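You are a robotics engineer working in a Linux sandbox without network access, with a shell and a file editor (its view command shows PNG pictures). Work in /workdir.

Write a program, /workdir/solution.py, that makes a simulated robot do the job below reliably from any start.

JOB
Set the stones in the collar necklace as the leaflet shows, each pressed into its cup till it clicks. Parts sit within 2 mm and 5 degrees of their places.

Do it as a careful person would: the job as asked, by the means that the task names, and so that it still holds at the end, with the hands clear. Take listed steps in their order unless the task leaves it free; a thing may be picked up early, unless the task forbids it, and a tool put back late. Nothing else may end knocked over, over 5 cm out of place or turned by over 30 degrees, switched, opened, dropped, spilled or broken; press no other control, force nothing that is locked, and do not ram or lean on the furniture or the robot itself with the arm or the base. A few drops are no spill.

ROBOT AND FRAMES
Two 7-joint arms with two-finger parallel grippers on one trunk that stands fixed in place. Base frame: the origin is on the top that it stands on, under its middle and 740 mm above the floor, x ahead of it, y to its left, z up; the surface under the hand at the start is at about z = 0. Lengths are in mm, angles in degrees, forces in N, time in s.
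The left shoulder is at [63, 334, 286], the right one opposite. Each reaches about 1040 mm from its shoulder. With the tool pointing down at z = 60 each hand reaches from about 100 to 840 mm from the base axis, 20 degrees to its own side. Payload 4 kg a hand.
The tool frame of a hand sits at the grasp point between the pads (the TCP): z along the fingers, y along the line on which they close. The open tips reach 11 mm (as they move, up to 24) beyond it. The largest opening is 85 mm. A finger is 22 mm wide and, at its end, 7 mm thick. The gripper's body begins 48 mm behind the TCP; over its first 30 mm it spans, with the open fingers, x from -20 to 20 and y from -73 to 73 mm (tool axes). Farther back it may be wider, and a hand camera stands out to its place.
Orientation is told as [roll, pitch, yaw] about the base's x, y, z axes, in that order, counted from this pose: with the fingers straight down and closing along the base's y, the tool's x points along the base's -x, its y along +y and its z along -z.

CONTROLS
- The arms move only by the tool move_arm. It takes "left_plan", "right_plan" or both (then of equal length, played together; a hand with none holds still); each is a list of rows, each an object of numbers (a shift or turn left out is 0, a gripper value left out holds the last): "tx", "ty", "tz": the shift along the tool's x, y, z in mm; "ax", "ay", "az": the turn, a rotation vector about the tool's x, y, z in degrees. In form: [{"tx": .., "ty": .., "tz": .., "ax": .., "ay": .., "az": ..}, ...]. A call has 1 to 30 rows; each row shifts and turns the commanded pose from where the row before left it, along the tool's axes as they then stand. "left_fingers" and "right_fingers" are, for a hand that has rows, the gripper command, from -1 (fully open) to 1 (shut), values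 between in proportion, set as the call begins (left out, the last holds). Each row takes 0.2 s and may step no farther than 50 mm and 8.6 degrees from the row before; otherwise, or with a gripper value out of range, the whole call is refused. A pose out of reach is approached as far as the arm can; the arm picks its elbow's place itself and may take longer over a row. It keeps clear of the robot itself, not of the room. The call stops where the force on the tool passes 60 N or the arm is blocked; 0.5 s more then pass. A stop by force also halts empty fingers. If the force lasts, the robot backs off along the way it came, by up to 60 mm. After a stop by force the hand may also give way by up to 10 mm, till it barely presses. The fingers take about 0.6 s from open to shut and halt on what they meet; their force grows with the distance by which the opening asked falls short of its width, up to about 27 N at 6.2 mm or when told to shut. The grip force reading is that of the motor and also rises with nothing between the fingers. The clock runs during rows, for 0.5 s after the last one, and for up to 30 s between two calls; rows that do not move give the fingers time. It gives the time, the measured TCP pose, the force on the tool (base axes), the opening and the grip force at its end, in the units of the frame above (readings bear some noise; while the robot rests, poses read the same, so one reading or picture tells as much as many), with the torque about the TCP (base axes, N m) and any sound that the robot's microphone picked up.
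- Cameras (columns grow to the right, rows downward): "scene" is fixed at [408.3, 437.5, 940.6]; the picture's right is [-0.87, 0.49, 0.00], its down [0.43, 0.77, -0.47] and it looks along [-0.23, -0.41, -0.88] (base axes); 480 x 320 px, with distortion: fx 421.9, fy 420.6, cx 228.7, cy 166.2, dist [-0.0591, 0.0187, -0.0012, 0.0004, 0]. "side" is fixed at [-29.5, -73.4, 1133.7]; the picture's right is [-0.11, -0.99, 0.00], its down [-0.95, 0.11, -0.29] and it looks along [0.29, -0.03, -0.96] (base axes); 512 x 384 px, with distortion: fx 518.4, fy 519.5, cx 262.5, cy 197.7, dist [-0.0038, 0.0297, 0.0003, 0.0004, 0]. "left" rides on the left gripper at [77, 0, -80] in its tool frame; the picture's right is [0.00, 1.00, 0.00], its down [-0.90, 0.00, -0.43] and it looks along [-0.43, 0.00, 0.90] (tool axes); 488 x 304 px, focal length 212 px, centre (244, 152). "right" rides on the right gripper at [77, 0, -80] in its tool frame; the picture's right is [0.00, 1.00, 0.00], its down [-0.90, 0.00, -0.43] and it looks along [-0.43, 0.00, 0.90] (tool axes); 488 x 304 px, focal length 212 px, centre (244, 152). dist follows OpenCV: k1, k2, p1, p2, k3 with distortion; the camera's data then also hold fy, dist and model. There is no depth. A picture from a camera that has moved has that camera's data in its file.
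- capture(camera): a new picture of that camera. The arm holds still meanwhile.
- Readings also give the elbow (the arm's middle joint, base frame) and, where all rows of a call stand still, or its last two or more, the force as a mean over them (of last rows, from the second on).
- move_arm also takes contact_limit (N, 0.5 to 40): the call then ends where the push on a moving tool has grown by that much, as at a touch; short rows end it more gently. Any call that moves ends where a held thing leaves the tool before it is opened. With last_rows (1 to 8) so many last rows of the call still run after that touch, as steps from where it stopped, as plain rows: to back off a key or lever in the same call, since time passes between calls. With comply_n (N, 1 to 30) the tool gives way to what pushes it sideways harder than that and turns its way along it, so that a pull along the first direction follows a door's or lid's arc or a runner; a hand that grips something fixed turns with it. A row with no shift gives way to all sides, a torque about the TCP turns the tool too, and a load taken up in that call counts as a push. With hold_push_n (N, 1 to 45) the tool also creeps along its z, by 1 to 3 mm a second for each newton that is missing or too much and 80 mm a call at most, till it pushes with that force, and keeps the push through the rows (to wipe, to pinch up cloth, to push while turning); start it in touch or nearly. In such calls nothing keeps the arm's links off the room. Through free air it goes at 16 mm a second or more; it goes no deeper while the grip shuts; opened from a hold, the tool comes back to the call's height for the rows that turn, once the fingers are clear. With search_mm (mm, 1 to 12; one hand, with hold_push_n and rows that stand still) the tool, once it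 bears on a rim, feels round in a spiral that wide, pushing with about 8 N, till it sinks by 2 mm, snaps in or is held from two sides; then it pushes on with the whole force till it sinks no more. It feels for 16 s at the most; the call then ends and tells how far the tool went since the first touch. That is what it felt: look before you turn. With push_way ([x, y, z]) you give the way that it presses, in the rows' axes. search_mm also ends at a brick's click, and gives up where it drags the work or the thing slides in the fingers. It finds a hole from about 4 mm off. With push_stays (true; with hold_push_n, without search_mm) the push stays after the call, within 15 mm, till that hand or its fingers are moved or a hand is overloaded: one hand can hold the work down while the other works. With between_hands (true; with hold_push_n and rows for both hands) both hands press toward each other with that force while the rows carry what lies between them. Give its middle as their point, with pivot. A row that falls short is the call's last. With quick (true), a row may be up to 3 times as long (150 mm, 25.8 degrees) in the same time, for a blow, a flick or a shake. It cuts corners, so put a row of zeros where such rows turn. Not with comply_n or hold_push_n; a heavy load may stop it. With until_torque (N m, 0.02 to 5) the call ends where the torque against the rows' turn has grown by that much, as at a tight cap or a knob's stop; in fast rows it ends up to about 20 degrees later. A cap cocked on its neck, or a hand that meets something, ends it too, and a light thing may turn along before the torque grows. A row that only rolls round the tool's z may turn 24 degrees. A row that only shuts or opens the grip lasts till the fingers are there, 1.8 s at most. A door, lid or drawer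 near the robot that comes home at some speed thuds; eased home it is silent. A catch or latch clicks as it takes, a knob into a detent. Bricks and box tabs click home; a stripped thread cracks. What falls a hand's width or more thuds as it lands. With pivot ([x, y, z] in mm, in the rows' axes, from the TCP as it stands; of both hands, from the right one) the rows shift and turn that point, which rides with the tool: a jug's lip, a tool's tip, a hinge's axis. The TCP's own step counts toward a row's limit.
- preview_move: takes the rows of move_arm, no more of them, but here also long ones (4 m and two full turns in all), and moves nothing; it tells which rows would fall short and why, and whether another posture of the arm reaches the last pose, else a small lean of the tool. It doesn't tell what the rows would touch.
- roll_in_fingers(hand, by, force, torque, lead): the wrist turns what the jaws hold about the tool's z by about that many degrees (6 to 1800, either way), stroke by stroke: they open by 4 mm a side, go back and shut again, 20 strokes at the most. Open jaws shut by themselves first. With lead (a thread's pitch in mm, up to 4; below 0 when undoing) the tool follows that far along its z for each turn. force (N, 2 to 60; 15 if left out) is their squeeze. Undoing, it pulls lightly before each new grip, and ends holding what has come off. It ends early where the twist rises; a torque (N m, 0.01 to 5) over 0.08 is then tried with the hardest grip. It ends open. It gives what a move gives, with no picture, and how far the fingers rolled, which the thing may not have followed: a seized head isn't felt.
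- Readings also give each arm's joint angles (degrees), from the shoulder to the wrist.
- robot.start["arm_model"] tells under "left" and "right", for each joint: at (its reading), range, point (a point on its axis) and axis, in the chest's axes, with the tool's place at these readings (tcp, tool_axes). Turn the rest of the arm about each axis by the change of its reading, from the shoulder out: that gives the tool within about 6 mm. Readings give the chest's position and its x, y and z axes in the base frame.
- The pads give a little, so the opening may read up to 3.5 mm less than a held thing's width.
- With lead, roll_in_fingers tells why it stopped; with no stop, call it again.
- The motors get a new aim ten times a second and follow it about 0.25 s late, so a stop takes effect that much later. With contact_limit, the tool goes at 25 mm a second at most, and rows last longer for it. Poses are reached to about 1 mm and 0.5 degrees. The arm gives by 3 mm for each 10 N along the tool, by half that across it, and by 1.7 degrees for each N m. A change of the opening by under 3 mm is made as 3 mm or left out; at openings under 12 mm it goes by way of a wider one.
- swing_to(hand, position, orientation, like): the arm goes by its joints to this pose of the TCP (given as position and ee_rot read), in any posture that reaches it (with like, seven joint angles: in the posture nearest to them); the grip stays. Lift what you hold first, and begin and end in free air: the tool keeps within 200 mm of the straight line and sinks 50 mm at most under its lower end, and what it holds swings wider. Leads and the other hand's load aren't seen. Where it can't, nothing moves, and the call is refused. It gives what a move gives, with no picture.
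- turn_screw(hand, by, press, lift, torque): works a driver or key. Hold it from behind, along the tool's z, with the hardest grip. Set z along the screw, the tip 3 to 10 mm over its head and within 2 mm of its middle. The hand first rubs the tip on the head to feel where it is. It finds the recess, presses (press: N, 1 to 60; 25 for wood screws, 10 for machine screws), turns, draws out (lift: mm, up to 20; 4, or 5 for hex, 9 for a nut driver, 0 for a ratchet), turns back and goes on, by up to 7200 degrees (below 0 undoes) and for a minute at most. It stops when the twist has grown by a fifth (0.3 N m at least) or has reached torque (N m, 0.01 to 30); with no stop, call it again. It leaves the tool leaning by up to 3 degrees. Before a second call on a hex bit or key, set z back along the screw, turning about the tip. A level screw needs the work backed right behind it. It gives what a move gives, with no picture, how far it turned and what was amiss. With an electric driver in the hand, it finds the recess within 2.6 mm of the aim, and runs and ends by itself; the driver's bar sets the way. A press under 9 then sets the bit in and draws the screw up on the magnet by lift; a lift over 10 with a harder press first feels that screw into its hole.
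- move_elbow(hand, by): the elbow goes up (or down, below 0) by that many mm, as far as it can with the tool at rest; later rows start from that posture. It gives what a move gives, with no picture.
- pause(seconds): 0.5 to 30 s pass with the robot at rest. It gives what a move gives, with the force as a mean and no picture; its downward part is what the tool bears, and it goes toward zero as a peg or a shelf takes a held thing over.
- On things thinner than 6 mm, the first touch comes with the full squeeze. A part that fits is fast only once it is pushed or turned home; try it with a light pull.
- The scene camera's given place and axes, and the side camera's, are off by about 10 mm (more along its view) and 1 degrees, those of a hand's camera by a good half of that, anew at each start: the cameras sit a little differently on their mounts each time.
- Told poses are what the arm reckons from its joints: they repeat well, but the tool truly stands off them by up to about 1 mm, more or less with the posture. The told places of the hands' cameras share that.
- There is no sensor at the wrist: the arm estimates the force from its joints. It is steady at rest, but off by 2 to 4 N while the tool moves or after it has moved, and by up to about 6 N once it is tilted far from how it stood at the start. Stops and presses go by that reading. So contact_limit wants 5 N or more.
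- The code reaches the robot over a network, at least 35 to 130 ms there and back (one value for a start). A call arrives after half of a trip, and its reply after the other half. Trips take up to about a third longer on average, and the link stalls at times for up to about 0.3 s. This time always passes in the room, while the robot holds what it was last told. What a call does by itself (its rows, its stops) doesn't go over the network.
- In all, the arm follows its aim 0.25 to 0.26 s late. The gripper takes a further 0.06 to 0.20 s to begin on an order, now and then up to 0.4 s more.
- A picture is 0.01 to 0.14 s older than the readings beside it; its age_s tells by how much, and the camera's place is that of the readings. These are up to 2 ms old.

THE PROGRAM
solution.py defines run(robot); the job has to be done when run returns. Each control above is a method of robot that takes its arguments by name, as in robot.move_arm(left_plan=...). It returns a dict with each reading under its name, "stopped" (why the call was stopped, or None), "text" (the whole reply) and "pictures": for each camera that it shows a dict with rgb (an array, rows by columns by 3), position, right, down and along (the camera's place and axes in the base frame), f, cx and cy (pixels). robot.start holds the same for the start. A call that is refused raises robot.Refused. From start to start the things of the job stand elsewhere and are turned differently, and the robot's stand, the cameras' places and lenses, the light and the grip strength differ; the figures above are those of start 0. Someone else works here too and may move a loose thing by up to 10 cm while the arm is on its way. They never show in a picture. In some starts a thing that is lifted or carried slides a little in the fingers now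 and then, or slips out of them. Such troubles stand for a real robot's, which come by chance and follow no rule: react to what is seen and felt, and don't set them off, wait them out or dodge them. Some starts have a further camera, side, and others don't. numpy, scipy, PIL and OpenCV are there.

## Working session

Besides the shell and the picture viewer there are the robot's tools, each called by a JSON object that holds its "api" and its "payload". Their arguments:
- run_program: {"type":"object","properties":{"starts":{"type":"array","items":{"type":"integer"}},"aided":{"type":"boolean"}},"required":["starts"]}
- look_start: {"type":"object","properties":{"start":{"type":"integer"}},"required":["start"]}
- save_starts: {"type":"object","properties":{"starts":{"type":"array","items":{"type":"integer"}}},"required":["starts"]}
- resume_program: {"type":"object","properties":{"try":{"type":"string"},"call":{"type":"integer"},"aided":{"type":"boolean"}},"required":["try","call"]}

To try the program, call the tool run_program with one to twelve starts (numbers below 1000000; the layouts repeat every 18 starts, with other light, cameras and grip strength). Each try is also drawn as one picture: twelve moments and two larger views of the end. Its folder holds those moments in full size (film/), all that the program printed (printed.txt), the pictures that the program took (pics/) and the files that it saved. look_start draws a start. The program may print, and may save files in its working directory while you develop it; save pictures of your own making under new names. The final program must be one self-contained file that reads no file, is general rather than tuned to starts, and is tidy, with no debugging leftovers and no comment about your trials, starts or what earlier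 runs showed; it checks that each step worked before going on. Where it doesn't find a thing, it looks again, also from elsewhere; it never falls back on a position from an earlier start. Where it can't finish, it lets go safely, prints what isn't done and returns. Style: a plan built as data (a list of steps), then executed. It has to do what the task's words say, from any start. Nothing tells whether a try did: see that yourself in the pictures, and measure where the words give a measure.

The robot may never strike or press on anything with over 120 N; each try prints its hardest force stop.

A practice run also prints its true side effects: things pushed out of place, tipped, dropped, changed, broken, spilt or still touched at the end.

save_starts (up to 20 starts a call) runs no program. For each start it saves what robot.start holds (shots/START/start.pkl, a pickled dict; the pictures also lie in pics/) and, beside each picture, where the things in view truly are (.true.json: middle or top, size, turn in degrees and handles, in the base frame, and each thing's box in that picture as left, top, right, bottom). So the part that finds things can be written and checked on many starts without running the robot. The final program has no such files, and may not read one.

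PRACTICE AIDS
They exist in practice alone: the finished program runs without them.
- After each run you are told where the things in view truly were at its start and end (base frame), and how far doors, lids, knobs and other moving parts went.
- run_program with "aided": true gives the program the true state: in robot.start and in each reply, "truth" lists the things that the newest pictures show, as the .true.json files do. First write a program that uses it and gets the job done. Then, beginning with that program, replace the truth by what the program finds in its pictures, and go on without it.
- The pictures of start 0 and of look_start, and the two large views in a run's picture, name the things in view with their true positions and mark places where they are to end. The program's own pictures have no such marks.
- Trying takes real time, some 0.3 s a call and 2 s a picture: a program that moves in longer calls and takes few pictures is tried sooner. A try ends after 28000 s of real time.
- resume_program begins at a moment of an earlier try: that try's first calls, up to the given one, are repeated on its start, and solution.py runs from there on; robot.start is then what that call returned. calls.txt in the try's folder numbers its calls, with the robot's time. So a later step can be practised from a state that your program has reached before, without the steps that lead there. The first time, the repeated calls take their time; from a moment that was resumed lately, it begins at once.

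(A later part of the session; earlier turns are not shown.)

```bash
cd /workdir/runs; grep -v -E "searched|made up|preview|no way \[|plan " 029_start113/dbg.txt | cut -c1-150 | awk -F'[# ]' '$2>=486 && $2<=680'; grep -h -E "HEARD|STOP.*blocked" 029_start*/dbg.txt | cut -c1-260 | sort | uniq | head -20
```

```text
#486 PRINT Trouble at "step 3, set round": dropped on purpose.
#494   fit round 1 (round [191.6 -306.2 15.2] 0.00 -10.13 0.07) T:roun [190.0, -306.0, 16.0] y-39.0 t0
#497   fit round 2 (round [191.4 -305.9 15.2] 0.00 -9.59 0.08) T:roun [190.0, -306.0, 16.0] y-39.0 t0
#501   took [0.61 -0.07 0.62] gap 16.80 17.39 held [-0.00 0.00 26.6] pitch 0.00 0.00 (78.10 61.20 0.00 55.80 -0.10 63.00 36.60)
#504   hover cup [0.80 -0.43 0.00] true ([1.91 -0.14 21.0] 0) [0.19 0.00 21.2]
#505   above [0.34 -0.52 5.40]
#506   seat (0 0 0) [0.34 -0.23 -0.50] [-0.20 0.10 10.5]
#511   top [-0.19 -0.91 0.20] [0.10 0.60 8.20] 0.00
#512    press [0.19 1.82 -9.60] [0.88 -0.31 -0.10] [-1.50 -0.10 16.5] False
#513    press [-0.64 2.81 -15.1] [0.38 -0.21 -1.20] [-1.30 2.80 27.2] True
#514 STEP check
#517   check 3 7 0 (True True True True True True True)
#517 CUP oval
#520   fit oval 1 (oval [90.1 51.2 5.20] 0.00 92.32 0.05) T:oval [89.0, 52.0, 6.0] y3.0 t0
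#520 switch to right
#527   fit oval 2 (oval [90.4 52.3 5.20] 0.00 90.96 0.07) T:oval [89.0, 52.0, 6.0] y3.0 t0
#532   took [-0.11 -0.18 0.03] gap 14.80 14.76 held [4.13 0.00 27.9] pitch -10.00 -10.00 (84.00 41.10 -1.30 108.10 0.20 40.80 -4.50)
#535   hover cup [1.49 -1.15 0.00] true ([2.77 1.42 22.5] 1) [3.29 0.00 22.0]
#536   above [-0.55 0.79 6.00]
#537   seat (0 0 0) [-0.22 -0.48 -0.10] [-0.30 -1.20 9.90]
#542   top [0.30 -0.50 -0.30] [0.20 -2.60 11.5] 0.00
#543    press [-0.79 -0.96 -5.67] [0.28 0.34 -1.20] [-1.00 -0.40 15.7] True
#544 CUP oval
#547   fit oval 1 (oval [241.7 -381.7 15.2] 0.00 145.48 0.07) T:oval [240.0, -382.0, 16.0] y-125.0 t0
#550   fit oval 2 (oval [242.1 -381.7 15.2] 0.00 -33.49 0.08) T:oval [240.0, -382.0, 16.0] y-125.0 t0
#554   took [0.17 0.87 -0.83] gap 14.80 14.76 held [8.75 -0.00 27.6] pitch -20.00 -20.00 (-10.70 33.60 11.00 135.30 -13.10 32.40 10.20)
#557 DROP oval [271.0 -168.0 88.4] 9 12
#558 PRINT Trouble at "step 4, set oval": dropped on purpose.
#563   stray oval [287.4 -162.8 28.0] T:oval [286.0, -163.0, 31.0] y-116.0 t73
#566   fit oval 1 None T:oval [286.0, -163.0, 31.0] y-116.0 t73
#569   fit oval 2 (oval [288.3 -165.3 29.4] 90.00 -153.95 0.26) T:oval [286.0, -163.0, 31.0] y-116.0 t73
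#572   fit oval 3 (oval [289.3 -164.7 29.4] 90.00 -154.97 0.27) T:oval [286.0, -163.0, 31.0] y-116.0 t73
#576   took [0.60 -0.12 0.57] gap 17.60 21.38 held [4.51 -2.22 22.2] pitch 0.00 0.00 (6.50 32.60 -36.50 134.70 47.80 25.70 66.70)
#578    HEARD pop
#579   put [0.92 -0.10 -0.53] [1.70 0.40 -2.00] (31.90 49.40 -44.50 105.20 47.60 46.10 78.30)
#584 switch to left
#591   fit oval 1 (oval [184.2 -376.5 15.2] 0.00 -54.96 0.07) T:oval [183.0, -377.0, 16.0] y-145.0 t0
#596   fit oval 2 (oval [183.7 -377.2 15.2] 0.00 -55.65 0.06) T:oval [183.0, -377.0, 16.0] y-145.0 t0
#599   fit oval 3 (oval [184.1 -376.2 15.2] 0.00 -56.35 0.06) T:oval [183.0, -377.0, 16.0] y-145.0 t0
#603   took [0.29 0.44 -0.04] gap 14.80 14.76 held [7.50 -0.00 26.7] pitch 0.00 0.00 (82.40 72.70 10.60 29.30 -10.20 78.50 -10.20)
#606   hover cup [1.06 -1.56 0.00] true ([7.91 -0.13 20.4] 1) [7.80 -0.00 20.6]
#609   above [-0.23 0.15 5.60]
#610   seat (0 0 0) [0.55 0.30 -0.10] [-3.10 1.50 8.10]
#615   top [0.60 -0.38 -0.10] [-0.60 -0.40 8.30] 0.00
#616    press [-0.77 2.21 -9.60] [0.56 0.56 -0.50] [-2.40 2.80 18.9] False
#617    press [-2.38 4.58 -13.2] [-0.04 0.76 -1.40] [0.10 -0.20 22.3] True
#618 CUP oval
#621   fit oval 1 (oval [238.6 -429.1 15.2] 0.00 -39.06 0.12) T:oval [237.0, -429.0, 16.0] y-131.0 t0
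#621 switch to right
#629   fit oval 2 (oval [238.8 -428.9 15.2] 0.00 140.12 0.10) T:oval [237.0, -429.0, 16.0] y-131.0 t0
#635   took [-0.01 0.60 -0.47] gap 14.80 14.76 held [8.13 -0.00 27.2] pitch -10.00 -10.00 (-33.40 29.50 -4.80 141.90 6.60 18.80 -7.10)
#638   hover cup [1.81 -1.85 0.00] true ([5.09 0.12 20.7] 0) [7.31 -0.00 20.8]
#639   above [-0.86 0.33 6.10]
#640   seat (0 0 0) [-1.05 -0.14 -0.20] [-0.40 3.00 10.0]
#645   top [0.57 0.13 -0.20] [0.10 -0.20 10.2] 0.00
#646    press [-0.98 0.31 -6.15] [0.49 0.07 -1.10] [-0.80 -1.40 14.9] True
#647 CUP oval
#650   fit round 1 (square [288.4 55.2 15.2] 0.00 -1.43 0.27) T:roun [287.0, 55.0, 16.0] y180.0 t0
#653   stray oval [281.0 -165.8 28.0] T:oval [282.0, -165.0, 30.0] y-41.0 t84
#656   fit oval 1 (oval [284.1 -168.6 28.8] 180.00 145.04 0.31) T:oval [282.0, -165.0, 30.0] y-41.0 t84
#659   fit oval 2 None T:oval [282.0, -165.0, 30.0] y-41.0 t84
#659   fit oval 1 (oval [283.4 -167.3 29.4] 90.00 169.46 0.13) T:oval [282.0, -165.0, 30.0] y-41.0 t84
#662   fit oval 2 (oval [282.3 -165.2 29.4] 90.00 166.35 0.15) T:oval [282.0, -165.0, 30.0] y-41.0 t84
#665   fit oval 3 (oval [281.9 -166.5 29.4] 90.00 166.00 0.15) T:oval [282.0, -165.0, 30.0] y-41.0 t84
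#669   took [-1.20 0.09 0.67] gap 12.00 18.83 held [5.58 3.78 24.1] pitch -20.00 -20.00 (11.80 39.10 -27.70 118.80 15.50 46.30 -29.50)
#672   put [0.29 -0.08 -0.53] [0.90 -0.10 -1.20] (-9.70 39.00 -20.90 120.60 14.40 43.30 -21.30)
#677   fit oval 1 (oval [324.4 -298.0 17.4] 114.55 -2.57 0.45) T:oval [323.0, -294.0, 17.0] y0.0 t90
#680   fit oval 2 (oval [325.3 -295.3 17.4] 90.00 179.98 0.54) T:oval [323.0, -294.0, 17.0] y0.0 t90
#1071    STOP stopped in row 30 (left hand): the arm was blocked (arm near the robot's body); the comman (0.00 -1.40 0.00) (-0.10 1.70 2.20) (54.60 69.30 -53.90 46.10 27.80 64.20 53.90) (-80.10 -3.70 57.70 110.00 3.40 72.10 -93.40)
#1208    STOP stopped in row 14 (right hand): the arm was blocked (upper arm on something outside); the  (-0.70 -1.20 -1.50) (0.30 0.90 0.10) (-48.60 -17.50 74.40 110.00 17.40 75.10 -112.20) (-77.10 59.90 -104.30 132.30 52.70 74.70 51.70)
#336    STOP stopped in row 5 (left hand): the arm was blocked (arm near the robot's body); the command (1.30 0.40 2.30) (-0.20 -1.30 -0.20) (102.40 48.40 44.30 74.80 -36.70 71.70 -51.40) (-46.00 -19.10 74.90 110.20 19.30 75.80 -115.00)
#344    HEARD thud
#348    HEARD thud
#578    HEARD pop
```

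```bash
cd /workdir; ls; ls dev dev/parts; cat dev/build.sh; wc -l dev/parts/*.py
```

```text
__pycache__
dev
pics
runs
shots
solution.py
start0
dev:
a.png
a.txt
b.png
b.txt
base.py
build.sh
c.png
collect1.py
data.py
debug.py
drop.py
e1.py
e2.py
e3.py
e4.py
fill0.pkl
fill1.pkl
m_left0.png
m_left1.png
m_right0.png
m_right1.png
m_scene0.png
m_scene1.png
m_side0.png
m_side1.png
mont.py
neck1.pkl
neck1.py
new.txt
new8.txt
o.png
o1.txt
o2.txt
old.txt
p1.py
p1a.txt
p2.py
p3.py
p4.py
parts
parts_013
parts_019
parts_021
parts_024
parts_025
parts_027
pearls.pkl
probe1.py
rounds.pkl
rounds_v.pkl
show.py
solution_026.py
spot0.pkl
spot1.pkl
t1.py
t10.py
t10s.py
t11.py
t12.py
t13.py
t14.py
t15.py
t16.py
t17.py
t17s.py
t18.py
t19.py
t1a.txt
t1b.txt
t2.py
t20.py
t21.py
t22.py
t23.py
t24.py
t25.py
t26.py
t27.py
t28.py
t29.py
t3.py
t30.py
t31.py
t32.py
t33.py
t34.py
t4.py
t5.py
t6.py
t7.py
t7s.py
t8.py
t9.py
truths.py
v1.py
v10.py
v2.py
v3.py
v4.py
v5.py
v6.py
v7.py
v8.py
v9.py
vis.py
w1.py
w10.py
w2.py
w3.pkl
w3.py
w4.py
w5.py
w6.py
w7.py
w8.py
w9.py
x1.py
x2.py
x3.py

dev/parts:
a_head.py
b_hand.py
c_necklace.py
d_stones.py
e_plan.py
f_job.py
#!/bin/bash
# build.sh [final | extra files]
cd /workdir
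if [ "$1" = final ]; then cat dev/parts/[a-z]_*.py | grep -v '# DBG$' > solution.py
else cat dev/parts/[a-z]_*.py dev/debug.py "$@" > solution.py; fi
python -m py_compile solution.py && wc -l solution.py
  181 dev/parts/a_head.py
  294 dev/parts/b_hand.py
  218 dev/parts/c_necklace.py
  358 dev/parts/d_stones.py
  272 dev/parts/e_plan.py
  495 dev/parts/f_job.py
 1818 total
```

```bash
cd /workdir; cat dev/parts/a_head.py dev/parts/b_hand.py
```

```text
"""Set the stones in the collar necklace, in the order of the leaflet.

Each hand calibrates its camera on the necklace.  The stones are then found, turned gem up where
they lie otherwise, carried to their cups, seated, and pressed with the shut fingertips till they
snap in.  Lengths are in mm, angles in degrees, forces in N.
"""
import functools
import itertools
from dataclasses import dataclass, field, replace

import cv2
import numpy as np
from scipy.ndimage import find_objects, median_filter
from scipy.optimize import least_squares
from scipy.spatial import ConvexHull
from scipy.spatial.transform import Rotation

# ------------------------------------------------------------------------------------------------
# The leaflet and the parts
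# ------------------------------------------------------------------------------------------------

# The leaflet's steps: (step, kind of stone, its cup's place along and across the necklace's axis,
# from the middle of the neck ring).
LEAFLET = [
    (2, "pearl", 69.3, 29.2), (2, "pearl", 69.3, -29.2),
    (2, "pearl", 28.8, 71.2), (2, "pearl", 28.8, -71.2),
    (3, "round", 75.0, 0.0), (3, "round", 53.1, 54.1), (3, "round", 53.1, -54.1),
    (4, "oval", 102.0, 20.4), (4, "oval", 102.0, -20.4),
    (4, "oval", 58.4, 87.6), (4, "oval", 58.4, -87.6),
    (5, "square", 86.8, 58.2), (5, "square", 86.8, -58.2),
    (6, "teardrop", 167.0, 0.0), (6, "hexagon", 131.0, 0.0),
]

TABLE_Z, MAT_Z, PAD_Z, RIM_Z = 0.0, 10.0, 22.0, 27.0
SEATED_Z, HOME_Z = 25.3, 24.0         # a stone's underside, loose in its cup and snapped in
MAT_BOX = (-79.5, 197.3, -348.3, 348.3)   # extents along and across the necklace's axis
PAD_BOX = (-73.0, 190.3, -109.5, 109.5)
RIM_WIDTH = 1.95                      # from a stone's outline to the outside of its cup
NECK_RING = (-2.5, 60.5)              # its middle along the axis, and its radius
STONE_HEIGHT, BAND_TOP, CHAMFER = 12.0, 6.6, 0.7

# The parts of the robot that stand on the table, as (x, y, radius, top).
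COLUMNS = np.array([(0, 0, 48, 1000), (48, 0, 28, 125), (60, 330, 52, 1000), (60, -330, 52, 1000)], float)


def polygon(half_length, half_width, corners):
    angles = np.arange(corners) * 2 * np.pi / corners
    return np.column_stack([half_length * np.cos(angles), half_width * np.sin(angles)])


# The outlines of the stones as they sit in the necklace, counterclockwise.
OUTLINES = {
    "pearl": polygon(7, 7, 12),
    "round": polygon(9, 9, 12),
    "oval": polygon(11, 7.5, 12),
    "square": np.array([(9.2, 1.4), (1.4, 9.2), (-1.4, 9.2), (-9.2, 1.4),
                        (-9.2, -1.4), (-1.4, -9.2), (1.4, -9.2), (9.2, -1.4)]),
    "hexagon": polygon(10.5, 10.5, 6),
    "teardrop": np.array([(14, 0), (12.66, 5), (9, 8.66), (4, 10), (-1, 8.66), (-8.8, 4.2),
                          (-13.3, 0), (-8.8, -4.2), (-1, -8.66), (4, -10), (9, -8.66), (12.66, -5)]),
}
RADII = {kind: np.linalg.norm(outline, axis=1).max() for kind, outline in OUTLINES.items()}
SYMMETRY = {"pearl": 30, "round": 30, "oval": 180, "square": 90, "hexagon": 60, "teardrop": 360}


class Trouble(Exception):
    """A step did not work; the caller looks again and tries anew."""


# ------------------------------------------------------------------------------------------------
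# Geometry
# ------------------------------------------------------------------------------------------------

UP = np.array([0.0, 0.0, 1.0])
FINGERS_DOWN = np.diag([-1.0, 1.0, -1.0])


def unit(vector):
    return vector / np.linalg.norm(vector, axis=-1, keepdims=True)


def turn(rotation_vector):
    return Rotation.from_rotvec(np.array(rotation_vector, float), degrees=True).as_matrix()


def turn_vector(matrix):
    return Rotation.from_matrix(matrix).as_rotvec(degrees=True)


def about_z(angle):
    cos, sin = np.cos(np.radians(angle)), np.sin(np.radians(angle))
    return np.array([[cos, -sin, 0], [sin, cos, 0], [0, 0, 1.0]])


def bearing(vector):
    return float(np.degrees(np.arctan2(vector[1], vector[0])))


def heading(angle):
    return about_z(angle)[:, 0]


def wrap(angle, period=360.0):
    return (angle + period / 2) % period - period / 2


def angle_between(a, b):
    return float(np.degrees(np.arctan2(np.linalg.norm(np.cross(a, b)), np.dot(a, b))))


@dataclass
class Pose:
    p: np.ndarray
    R: np.ndarray

    def __call__(self, points):
        return np.asarray(points, float) @ self.R.T + self.p

    def local(self, points):
        return (np.asarray(points, float) - self.p) @ self.R

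    def __matmul__(self, other):
        return Pose(self(other.p), self.R @ other.R)

    def inverse(self):
        return Pose(-self.p @ self.R, self.R.T)

    def shifted(self, shift):
        return Pose(self.p + shift, self.R)

    def at_height(self, z):
        return Pose(np.array([self.p[0], self.p[1], z]), self.R)

    @property
    def tilt(self):
        return angle_between(self.R[:, 2], UP)


def tool_pose(point, yaw, pitch=0.0):
    """The tool pointing down; a positive pitch lifts the camera's side, about the closing line."""
    return Pose(np.array(point, float), about_z(yaw) @ turn([0, pitch, 0]) @ FINGERS_DOWN)


def yaw_and_lean(rotation):
    """Split a tool orientation into a turn about the vertical and the lean that follows it."""
    whole = rotation @ FINGERS_DOWN
    yaw = float(np.degrees(np.arctan2(whole[1, 0] - whole[0, 1], whole[0, 0] + whole[1, 1])))
    return yaw, turn_vector(about_z(-yaw) @ whole)


def with_z(points, z):
    points = np.asarray(points, float)
    return np.concatenate([points, np.full(points.shape[:-1] + (1,), float(z))], axis=-1)


def edge_normals(outline):
    along = unit(np.roll(outline, -1, axis=0) - outline)
    return np.column_stack([along[:, 1], -along[:, 0]])


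def grown(outline, by):
    after = edge_normals(outline)
    before = np.roll(after, 1, axis=0)
    return outline + by * (before + after) / (1 + (before * after).sum(axis=1, keepdims=True))


def along_outline(outline, count):
    """Evenly spaced points of an outline, with their outward normals."""
    edges = np.roll(outline, -1, axis=0) - outline
    lengths = np.linalg.norm(edges, axis=1)
    starts = np.concatenate([[0], np.cumsum(lengths)])
    way = (np.arange(count) + 0.5) * starts[-1] / count
    edge = np.searchsorted(starts, way) - 1
    points = outline[edge] + edges[edge] * ((way - starts[edge]) / lengths[edge])[:, None]
    return points, edge_normals(outline)[edge]


def box_corners(xs, ys, zs):
    return np.array(list(itertools.product(xs, ys, zs)), float)


# ------------------------------------------------------------------------------------------------
# Hands and their cameras
# ------------------------------------------------------------------------------------------------

FULL_OPENING, PAD_HALF_WIDTH, PAD_THICKNESS = 85.0, 11.0, 7.0
CAMERA_IN_TOOL = np.array([77.0, 0.0, -80.0])
UPPER_ARM, FOREARM, WRIST_TO_TCP = 421.0, 314.5, 310.0
PARK_RADIUS, PARK_Z = 295.0, 300.0
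FULL_STEP, GENTLE_STEP = 45.0, 21.0     # the length of a row, with the hand empty and with a stone
PRESS_FORCES = (18, 26, 32, 38, 44, 49)
SIDEWAYS_GIVE = 0.4     # how far the arm yields to a sideways push, in mm per N


def tip_reach(opening):
    """How far the fingertips stand beyond the TCP; the fingers swing on links of 57 mm."""
    return 24.4 - 57 + float(np.sqrt(57 ** 2 - (opening / 2 - 5.5) ** 2))


def finger_solids(opening):
    """The corners of the convex pieces of both fingers, in the tool frame."""
    tip, inner = tip_reach(opening), opening / 2
    pieces = [
        box_corners((-11, 11), (inner, inner + PAD_THICKNESS), (tip - 38, tip)),
        box_corners((-8, 8), (inner + 6, inner + 15), (tip - 45, tip - 6)),
        np.vstack([box_corners((-15, 15), (inner + 1, inner + 24), (tip - 38, tip - 48)),
                   box_corners((-21, 21), (4, 50 + 0.32 * opening), (-52,))]),
    ]
    palm = box_corners((-32, 32), (-42, 42), (-52, -70))
    return [piece * [1, side, 1] for piece in pieces for side in (1, -1)] + [palm]


def sample(image, pixels):
    """Bilinear values of an image at (column, row) places."""
    flat = np.ascontiguousarray(pixels.reshape(-1, pixels.shape[-2], 2), np.float32)
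    values = cv2.remap(image, flat, None, cv2.INTER_LINEAR, borderMode=cv2.BORDER_CONSTANT)
    return values.reshape(pixels.shape[:-1] + image.shape[2:])


def fill_hull(image, pixels, value):
    hull = cv2.convexHull(np.round(np.clip(pixels, -4000, 4000) * 16).astype(np.int32))
    cv2.fillConvexPoly(image, hull, value, shift=4)


class View:
    """A picture of a hand's camera, with the tool's pose and opening at that time."""

    def __init__(self, hand, picture):
        self.hand, self.rgb = hand, picture["rgb"]
        self.focal = picture["f"]
        self.middle = np.array([picture["cx"], picture["cy"]]) - 0.5
        axes = np.column_stack([picture["right"], picture["down"], picture["along"]])
        self.told = Pose(np.array(picture["position"], float), turn(turn_vector(axes)))
        self.told_tool, self.opening = hand.told, hand.opening
        self.refresh()

    def refresh(self):
        """Apply the hand's present calibration, and mark what the fingers leave in sight."""
        self.camera = self.camera_with(self.hand.mount).shifted(-self.hand.bias)
        self.tool = self.told_tool.shifted(-self.hand.bias)
        hidden = np.zeros(self.rgb.shape[:2], np.uint8)
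        for solid in finger_solids(self.opening):
            fill_hull(hidden, self.pixels(self.tool(solid)), 1)
        self.free = 1.0 - cv2.dilate(hidden, np.ones((3, 3), np.uint8)).astype(np.float32)
        self.beside_stones = self.beside_necklace = self.free

    def camera_with(self, mount):
        return self.told @ Pose(mount[:3], turn(mount[3:]))

    def pixels(self, points, camera=None):
        local = (camera or self.camera).local(points)
        return local[..., :2] / np.maximum(local[..., 2:], 1.0) * self.focal + self.middle

    def rays(self, pixels):
        return with_z((np.asarray(pixels, float) - self.middle) / self.focal, 1) @ self.camera.R.T

    def on_level(self, pixels, z):
        rays = self.rays(pixels)
        return self.camera.p + rays * (z - self.camera.p[2]) / np.minimum(rays[..., 2:], -1e-3)

    def covers(self, point, radius=8.0):
        """Whether the picture shows a place and its surroundings well."""
        around = np.vstack([point + with_z(polygon(radius, radius, 8), 0), point])
        to_camera, sight = self.camera.p - point, np.linspace(point, self.camera.p, 25)[:, None]
        hidden = (np.linalg.norm(sight[..., :2] - COLUMNS[:, :2], axis=2) < COLUMNS[:, 2] + 4) & (
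            sight[..., 2] < COLUMNS[:, 3])
        return bool(np.linalg.norm(to_camera) < 380 and angle_between(to_camera, UP) < 52
                    and not hidden.any() and sample(self.free, self.pixels(around)).min() > 0.5)


class Hand:
    """One arm with its gripper and camera.  Poses are in the frame in which the board was measured."""

    def __init__(self, robot, side):
        self.robot, self.side = robot, side
        self.outward = 1 if side == "left" else -1
        model = robot.start["arm_model"][side]
        chest = np.array(robot.start["chest position"], float)
        self.shoulder = chest + [model["point"][0][0], model["point"][0][1], model["point"][1][2]]
        self.roll_sign = np.sign(model["axis"][6][2])
        self.mount = np.zeros(6)    # the camera's shift and turn from where it is told to be
        self.bias = np.zeros(3)     # told position less true position
        self.white = np.ones(3)     # the colour that this camera gives to the grey mat
        self.parked = False
        self.snapped = False        # a stone was heard to snap in, and not to pop out since
        self.read(robot.start)
        self.aim = self.told        # the commanded pose, a mean over so many readings
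        self.readings = 2

    def read(self, reply):
        angles = reply[self.side + "_ee_rot"]
        self.told = Pose(np.array(reply[self.side + "_position"], float),
                         Rotation.from_euler("xyz", angles, degrees=True).as_matrix() @ FINGERS_DOWN)
        self.force = np.array(reply[self.side + "_wrist_force"], float)
        self.opening = reply[self.side + "_finger_gap"]
        self.joints = reply[self.side + "_joint angles"]
        heard = str(reply.get("heard"))
        if "snap" in heard or "pop" in heard:
            self.snapped = heard.rfind("snap") > heard.rfind("pop")

    @property
    def pose(self):
        return self.told.shifted(-self.bias)

    @property
    def goal(self):
        """The commanded pose, from which the next rows start."""
        return self.aim.shifted(-self.bias)

    def look(self):
        return View(self, self.robot.capture(camera=self.side)["pictures"][self.side])

    def rows(self, poses, step=FULL_STEP, angle=8.0):
        """The rows that lead through these poses, each with the commanded pose at its end."""
        rows, at = [], self.aim
        for pose in poses:
            shift = pose.p + self.bias - at.p
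            spin = turn_vector(at.R.T @ pose.R)
            if np.linalg.norm(spin) < 0.02:
                spin = np.zeros(3)
            count = int(np.ceil(max(np.linalg.norm(shift) / step, np.linalg.norm(spin) / angle, 1)))
            for _ in range(count):
                values = np.concatenate([shift @ at.R, spin]) / count
                at = Pose(at.p + shift / count, at.R @ turn(spin / count))
                rows.append((dict(zip(("tx", "ty", "tz", "ax", "ay", "az"), values.tolist())), at))
        return rows

    def command(self, control, **arguments):
        """Call a control that moves the arm; tell whether it ended at an expected touch."""
        try:
            reply = getattr(self.robot, control)(**arguments)
        except self.robot.Refused as refusal:
            raise Trouble(str(refusal)) from refusal
        self.read(reply)
        short = [text for key, text in reply.items() if "out of reach" in key]
        touched = "as much as was asked" in (reply["stopped"] or "")
        if short or (reply["stopped"] and not touched):
            self.aim, self.readings = self.told, 1
            raise Trouble(reply["stopped"] or f"the {self.side} arm fell short at {short[0]}")
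        return touched

    def move(self, *poses, step=FULL_STEP, opening=None, contact=None, pushing=False):
        """Go through the poses.  With a contact limit, tell whether the tool touched something."""
        rows = self.rows(poses, step)
        options = {} if contact is None else {"contact_limit": contact}
        if opening is not None:
            options[self.side + "_fingers"] = float(1 - 2 * min(opening / FULL_OPENING, 1))
        for first in range(0, len(rows), 30):
            part, before = rows[first:first + 30], self.aim
            touched = self.command("move_arm", **{self.side + "_plan": [row for row, _ in part]}, **options)
            self.aim = part[-1][1]
            if touched:
                way = unit(self.aim.p - before.p)
                self.aim, self.readings = self.aim.shifted(way * ((self.told.p - self.aim.p) @ way)), 2
                return True
        LOG.append((NCALL[0], self.side, (self.told.p - self.aim.p).round(2), np.round(turn_vector(self.told.R @ self.aim.R.T), 2), len(rows), self.readings))  # DBG
        if contact is None and not pushing and len(rows) > 1:
            self.settle_aim()
        return False

    def settle_aim(self):
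        """Draw the commanded pose toward a reading in free air; begin anew where they have parted."""
        shift, spin = self.told.p - self.aim.p, turn_vector(self.told.R @ self.aim.R.T)
        parted = np.linalg.norm(shift) > 5 or np.linalg.norm(spin) > 1.2
        self.readings = 1 if parted else min(self.readings + 1, 6)
        self.aim = Pose(self.aim.p + shift / self.readings, turn(spin / self.readings) @ self.aim.R)

    def grip(self, opening):
        self.move(self.goal, opening=opening)

    def make_up(self, point):
        """Aim beyond a point that friction in the joints leaves the tool short of; by how much."""
        lead = np.zeros(3)
        for _ in range(2):
            short = point - self.pose.p
            if np.linalg.norm(short) > 1.2:
                lead += np.clip(short, -4, 4)
                self.move(Pose(point + lead, self.goal.R), pushing=True)
                say('   made up', short, point - self.pose.p)  # DBG
        return lead

    def probe(self, pose):
        """Come down on a pose from above with about 8 N; how far over it the tool comes to rest."""
        self.move(self.goal.at_height(pose.p[2] + 5), *(pose.shifted(z * UP) for z in (5, 3, 1, -1, -4)),
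                  pushing=True)
        return self.pose.p[2] - pose.p[2]

    def press(self, pose, unloaded):
        """Push harder step by step till something snaps, aiming aside so that the push stays plumb."""
        for force in PRESS_FORCES:
            if self.snapped:
                return
            felt, lead = self.force - unloaded, self.goal.p - pose.p
            lead = (lead + SIDEWAYS_GIVE * felt * [1, 1, 0]) * np.clip(force / max(felt[2], 1.0), 0.8, 2.5)
            self.move(pose.shifted(np.clip(lead, [-10, -10, -36], [10, 10, 0])), pushing=True)
            say('   press', lead, self.pose.p - pose.p, self.force - unloaded, self.snapped)  # DBG

    def polar(self, pose):
        """Radius and bearing from the shoulder, height, yaw against that bearing, and lean."""
        offset = pose.p - self.shoulder
        yaw, lean = yaw_and_lean(pose.R)
        return np.array([np.hypot(*offset[:2]), bearing(offset), pose.p[2],
                         (yaw - bearing(offset)) % 360, *lean])

    def from_polar(self, values):
        radius, direction, z, twist = values[:4]
        point = with_z((self.shoulder + radius * heading(direction))[:2], z)
        return Pose(point, about_z(direction + twist) @ turn(values[4:]) @ FINGERS_DOWN)

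    def route(self, *poses, start=None):
        """A way round the shoulder through the poses that keeps the last joint off its ends."""
        at = self.polar(start or self.goal)
        by_joint = 180 + self.roll_sign * self.joints[6]
        if np.allclose(at, self.polar(self.goal)) and np.linalg.norm(at[4:]) < 15:
            at[3] = by_joint + wrap(at[3] - by_joint)
        way = []
        for pose in poses:
            to = self.polar(pose)
            change = to - at
            arc = np.radians(abs(change[1])) * max(at[0], to[0])
            angle = np.hypot(change[1] + change[3], np.linalg.norm(change[4:]))
            count = int(np.ceil(max(np.hypot(arc, np.hypot(change[0], change[2])) / 42, angle / 7.5, 1)))
            way += [self.from_polar(at + change * i / count) for i in range(1, count + 1)]
            at = to
        return way

    def can_follow(self, way):
        """Ask the robot whether the arm gets along this way."""
        keep = np.unique(np.linspace(0, len(way) - 1, min(len(way), 30)).round().astype(int))
        rows = self.rows([way[i] for i in keep], step=1000.0, angle=180.0)
        reply = self.robot.preview_move(**{self.side + "_plan": [row for row, _ in rows]})
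        say('   preview', [text for key, text in reply.items() if "fall short" in key]) if any("fall short" in key for key in reply) else 0  # DBG
        return not any("fall short" in key for key in reply)

    def strain(self, pose):
        """How awkward a pose is with the elbow up: 0 is easy, from 1 on it is out of reach."""
        to_wrist = pose.p - WRIST_TO_TCP * pose.R[:, 2] - self.shoulder
        span = np.linalg.norm(to_wrist)
        if not 250 < span < 725:
            return 2.0
        pitch_axis = unit(np.cross(UP, to_wrist))
        drop = np.arccos((span ** 2 + FOREARM ** 2 - UPPER_ARM ** 2) / (2 * span * FOREARM))
        forearm = turn(pitch_axis * np.degrees(drop)) @ to_wrist / span
        bend_axis = unit(np.cross(forearm, pose.R[:, 2]))
        bend = angle_between(forearm, pose.R[:, 2])
        swivel = angle_between(bend_axis, pitch_axis)
        roll = angle_between(bend_axis, -pose.R[:, 1])
        return max(0.0, (290 - span) / 40, (span - 680) / 45, (25 - bend) / 18, (bend - 95) / 17,
                   (swivel - 80) / 40, (roll - 120) / 35)

    def beside_shoulder(self, direction):
        twist = 90 if self.polar(self.goal)[3] < 180 else 270
        return self.from_polar(np.array([PARK_RADIUS, self.outward * direction, PARK_Z, twist, 0, 0, 0]))

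    def swing(self, pose):
        """Go to a pose by the joints, ending with the elbow up and the wrist unflipped."""
        _, direction, _, twist = self.polar(pose)[:4]
        like = [-direction, 25, 0, 100, 0, 55, self.roll_sign * (twist - 180)]
        angles = Rotation.from_matrix(pose.R @ FINGERS_DOWN).as_euler("xyz", degrees=True)
        self.command("swing_to", hand=self.side, position=(pose.p + self.bias).tolist(),
                     orientation=angles.tolist(), like=[float(angle) for angle in like])
        self.aim, self.readings = self.told, 1

    def park(self):
        """Fold the arm away to the rear, where the other arm has room beside its base."""
        if not self.parked:
            self.move(*self.route(self.beside_shoulder(0), self.beside_shoulder(140)), opening=0)
            self.parked = True

    def unpark(self):
        if self.parked:
            self.parked = False
            self.move(*self.route(self.beside_shoulder(0)))
```

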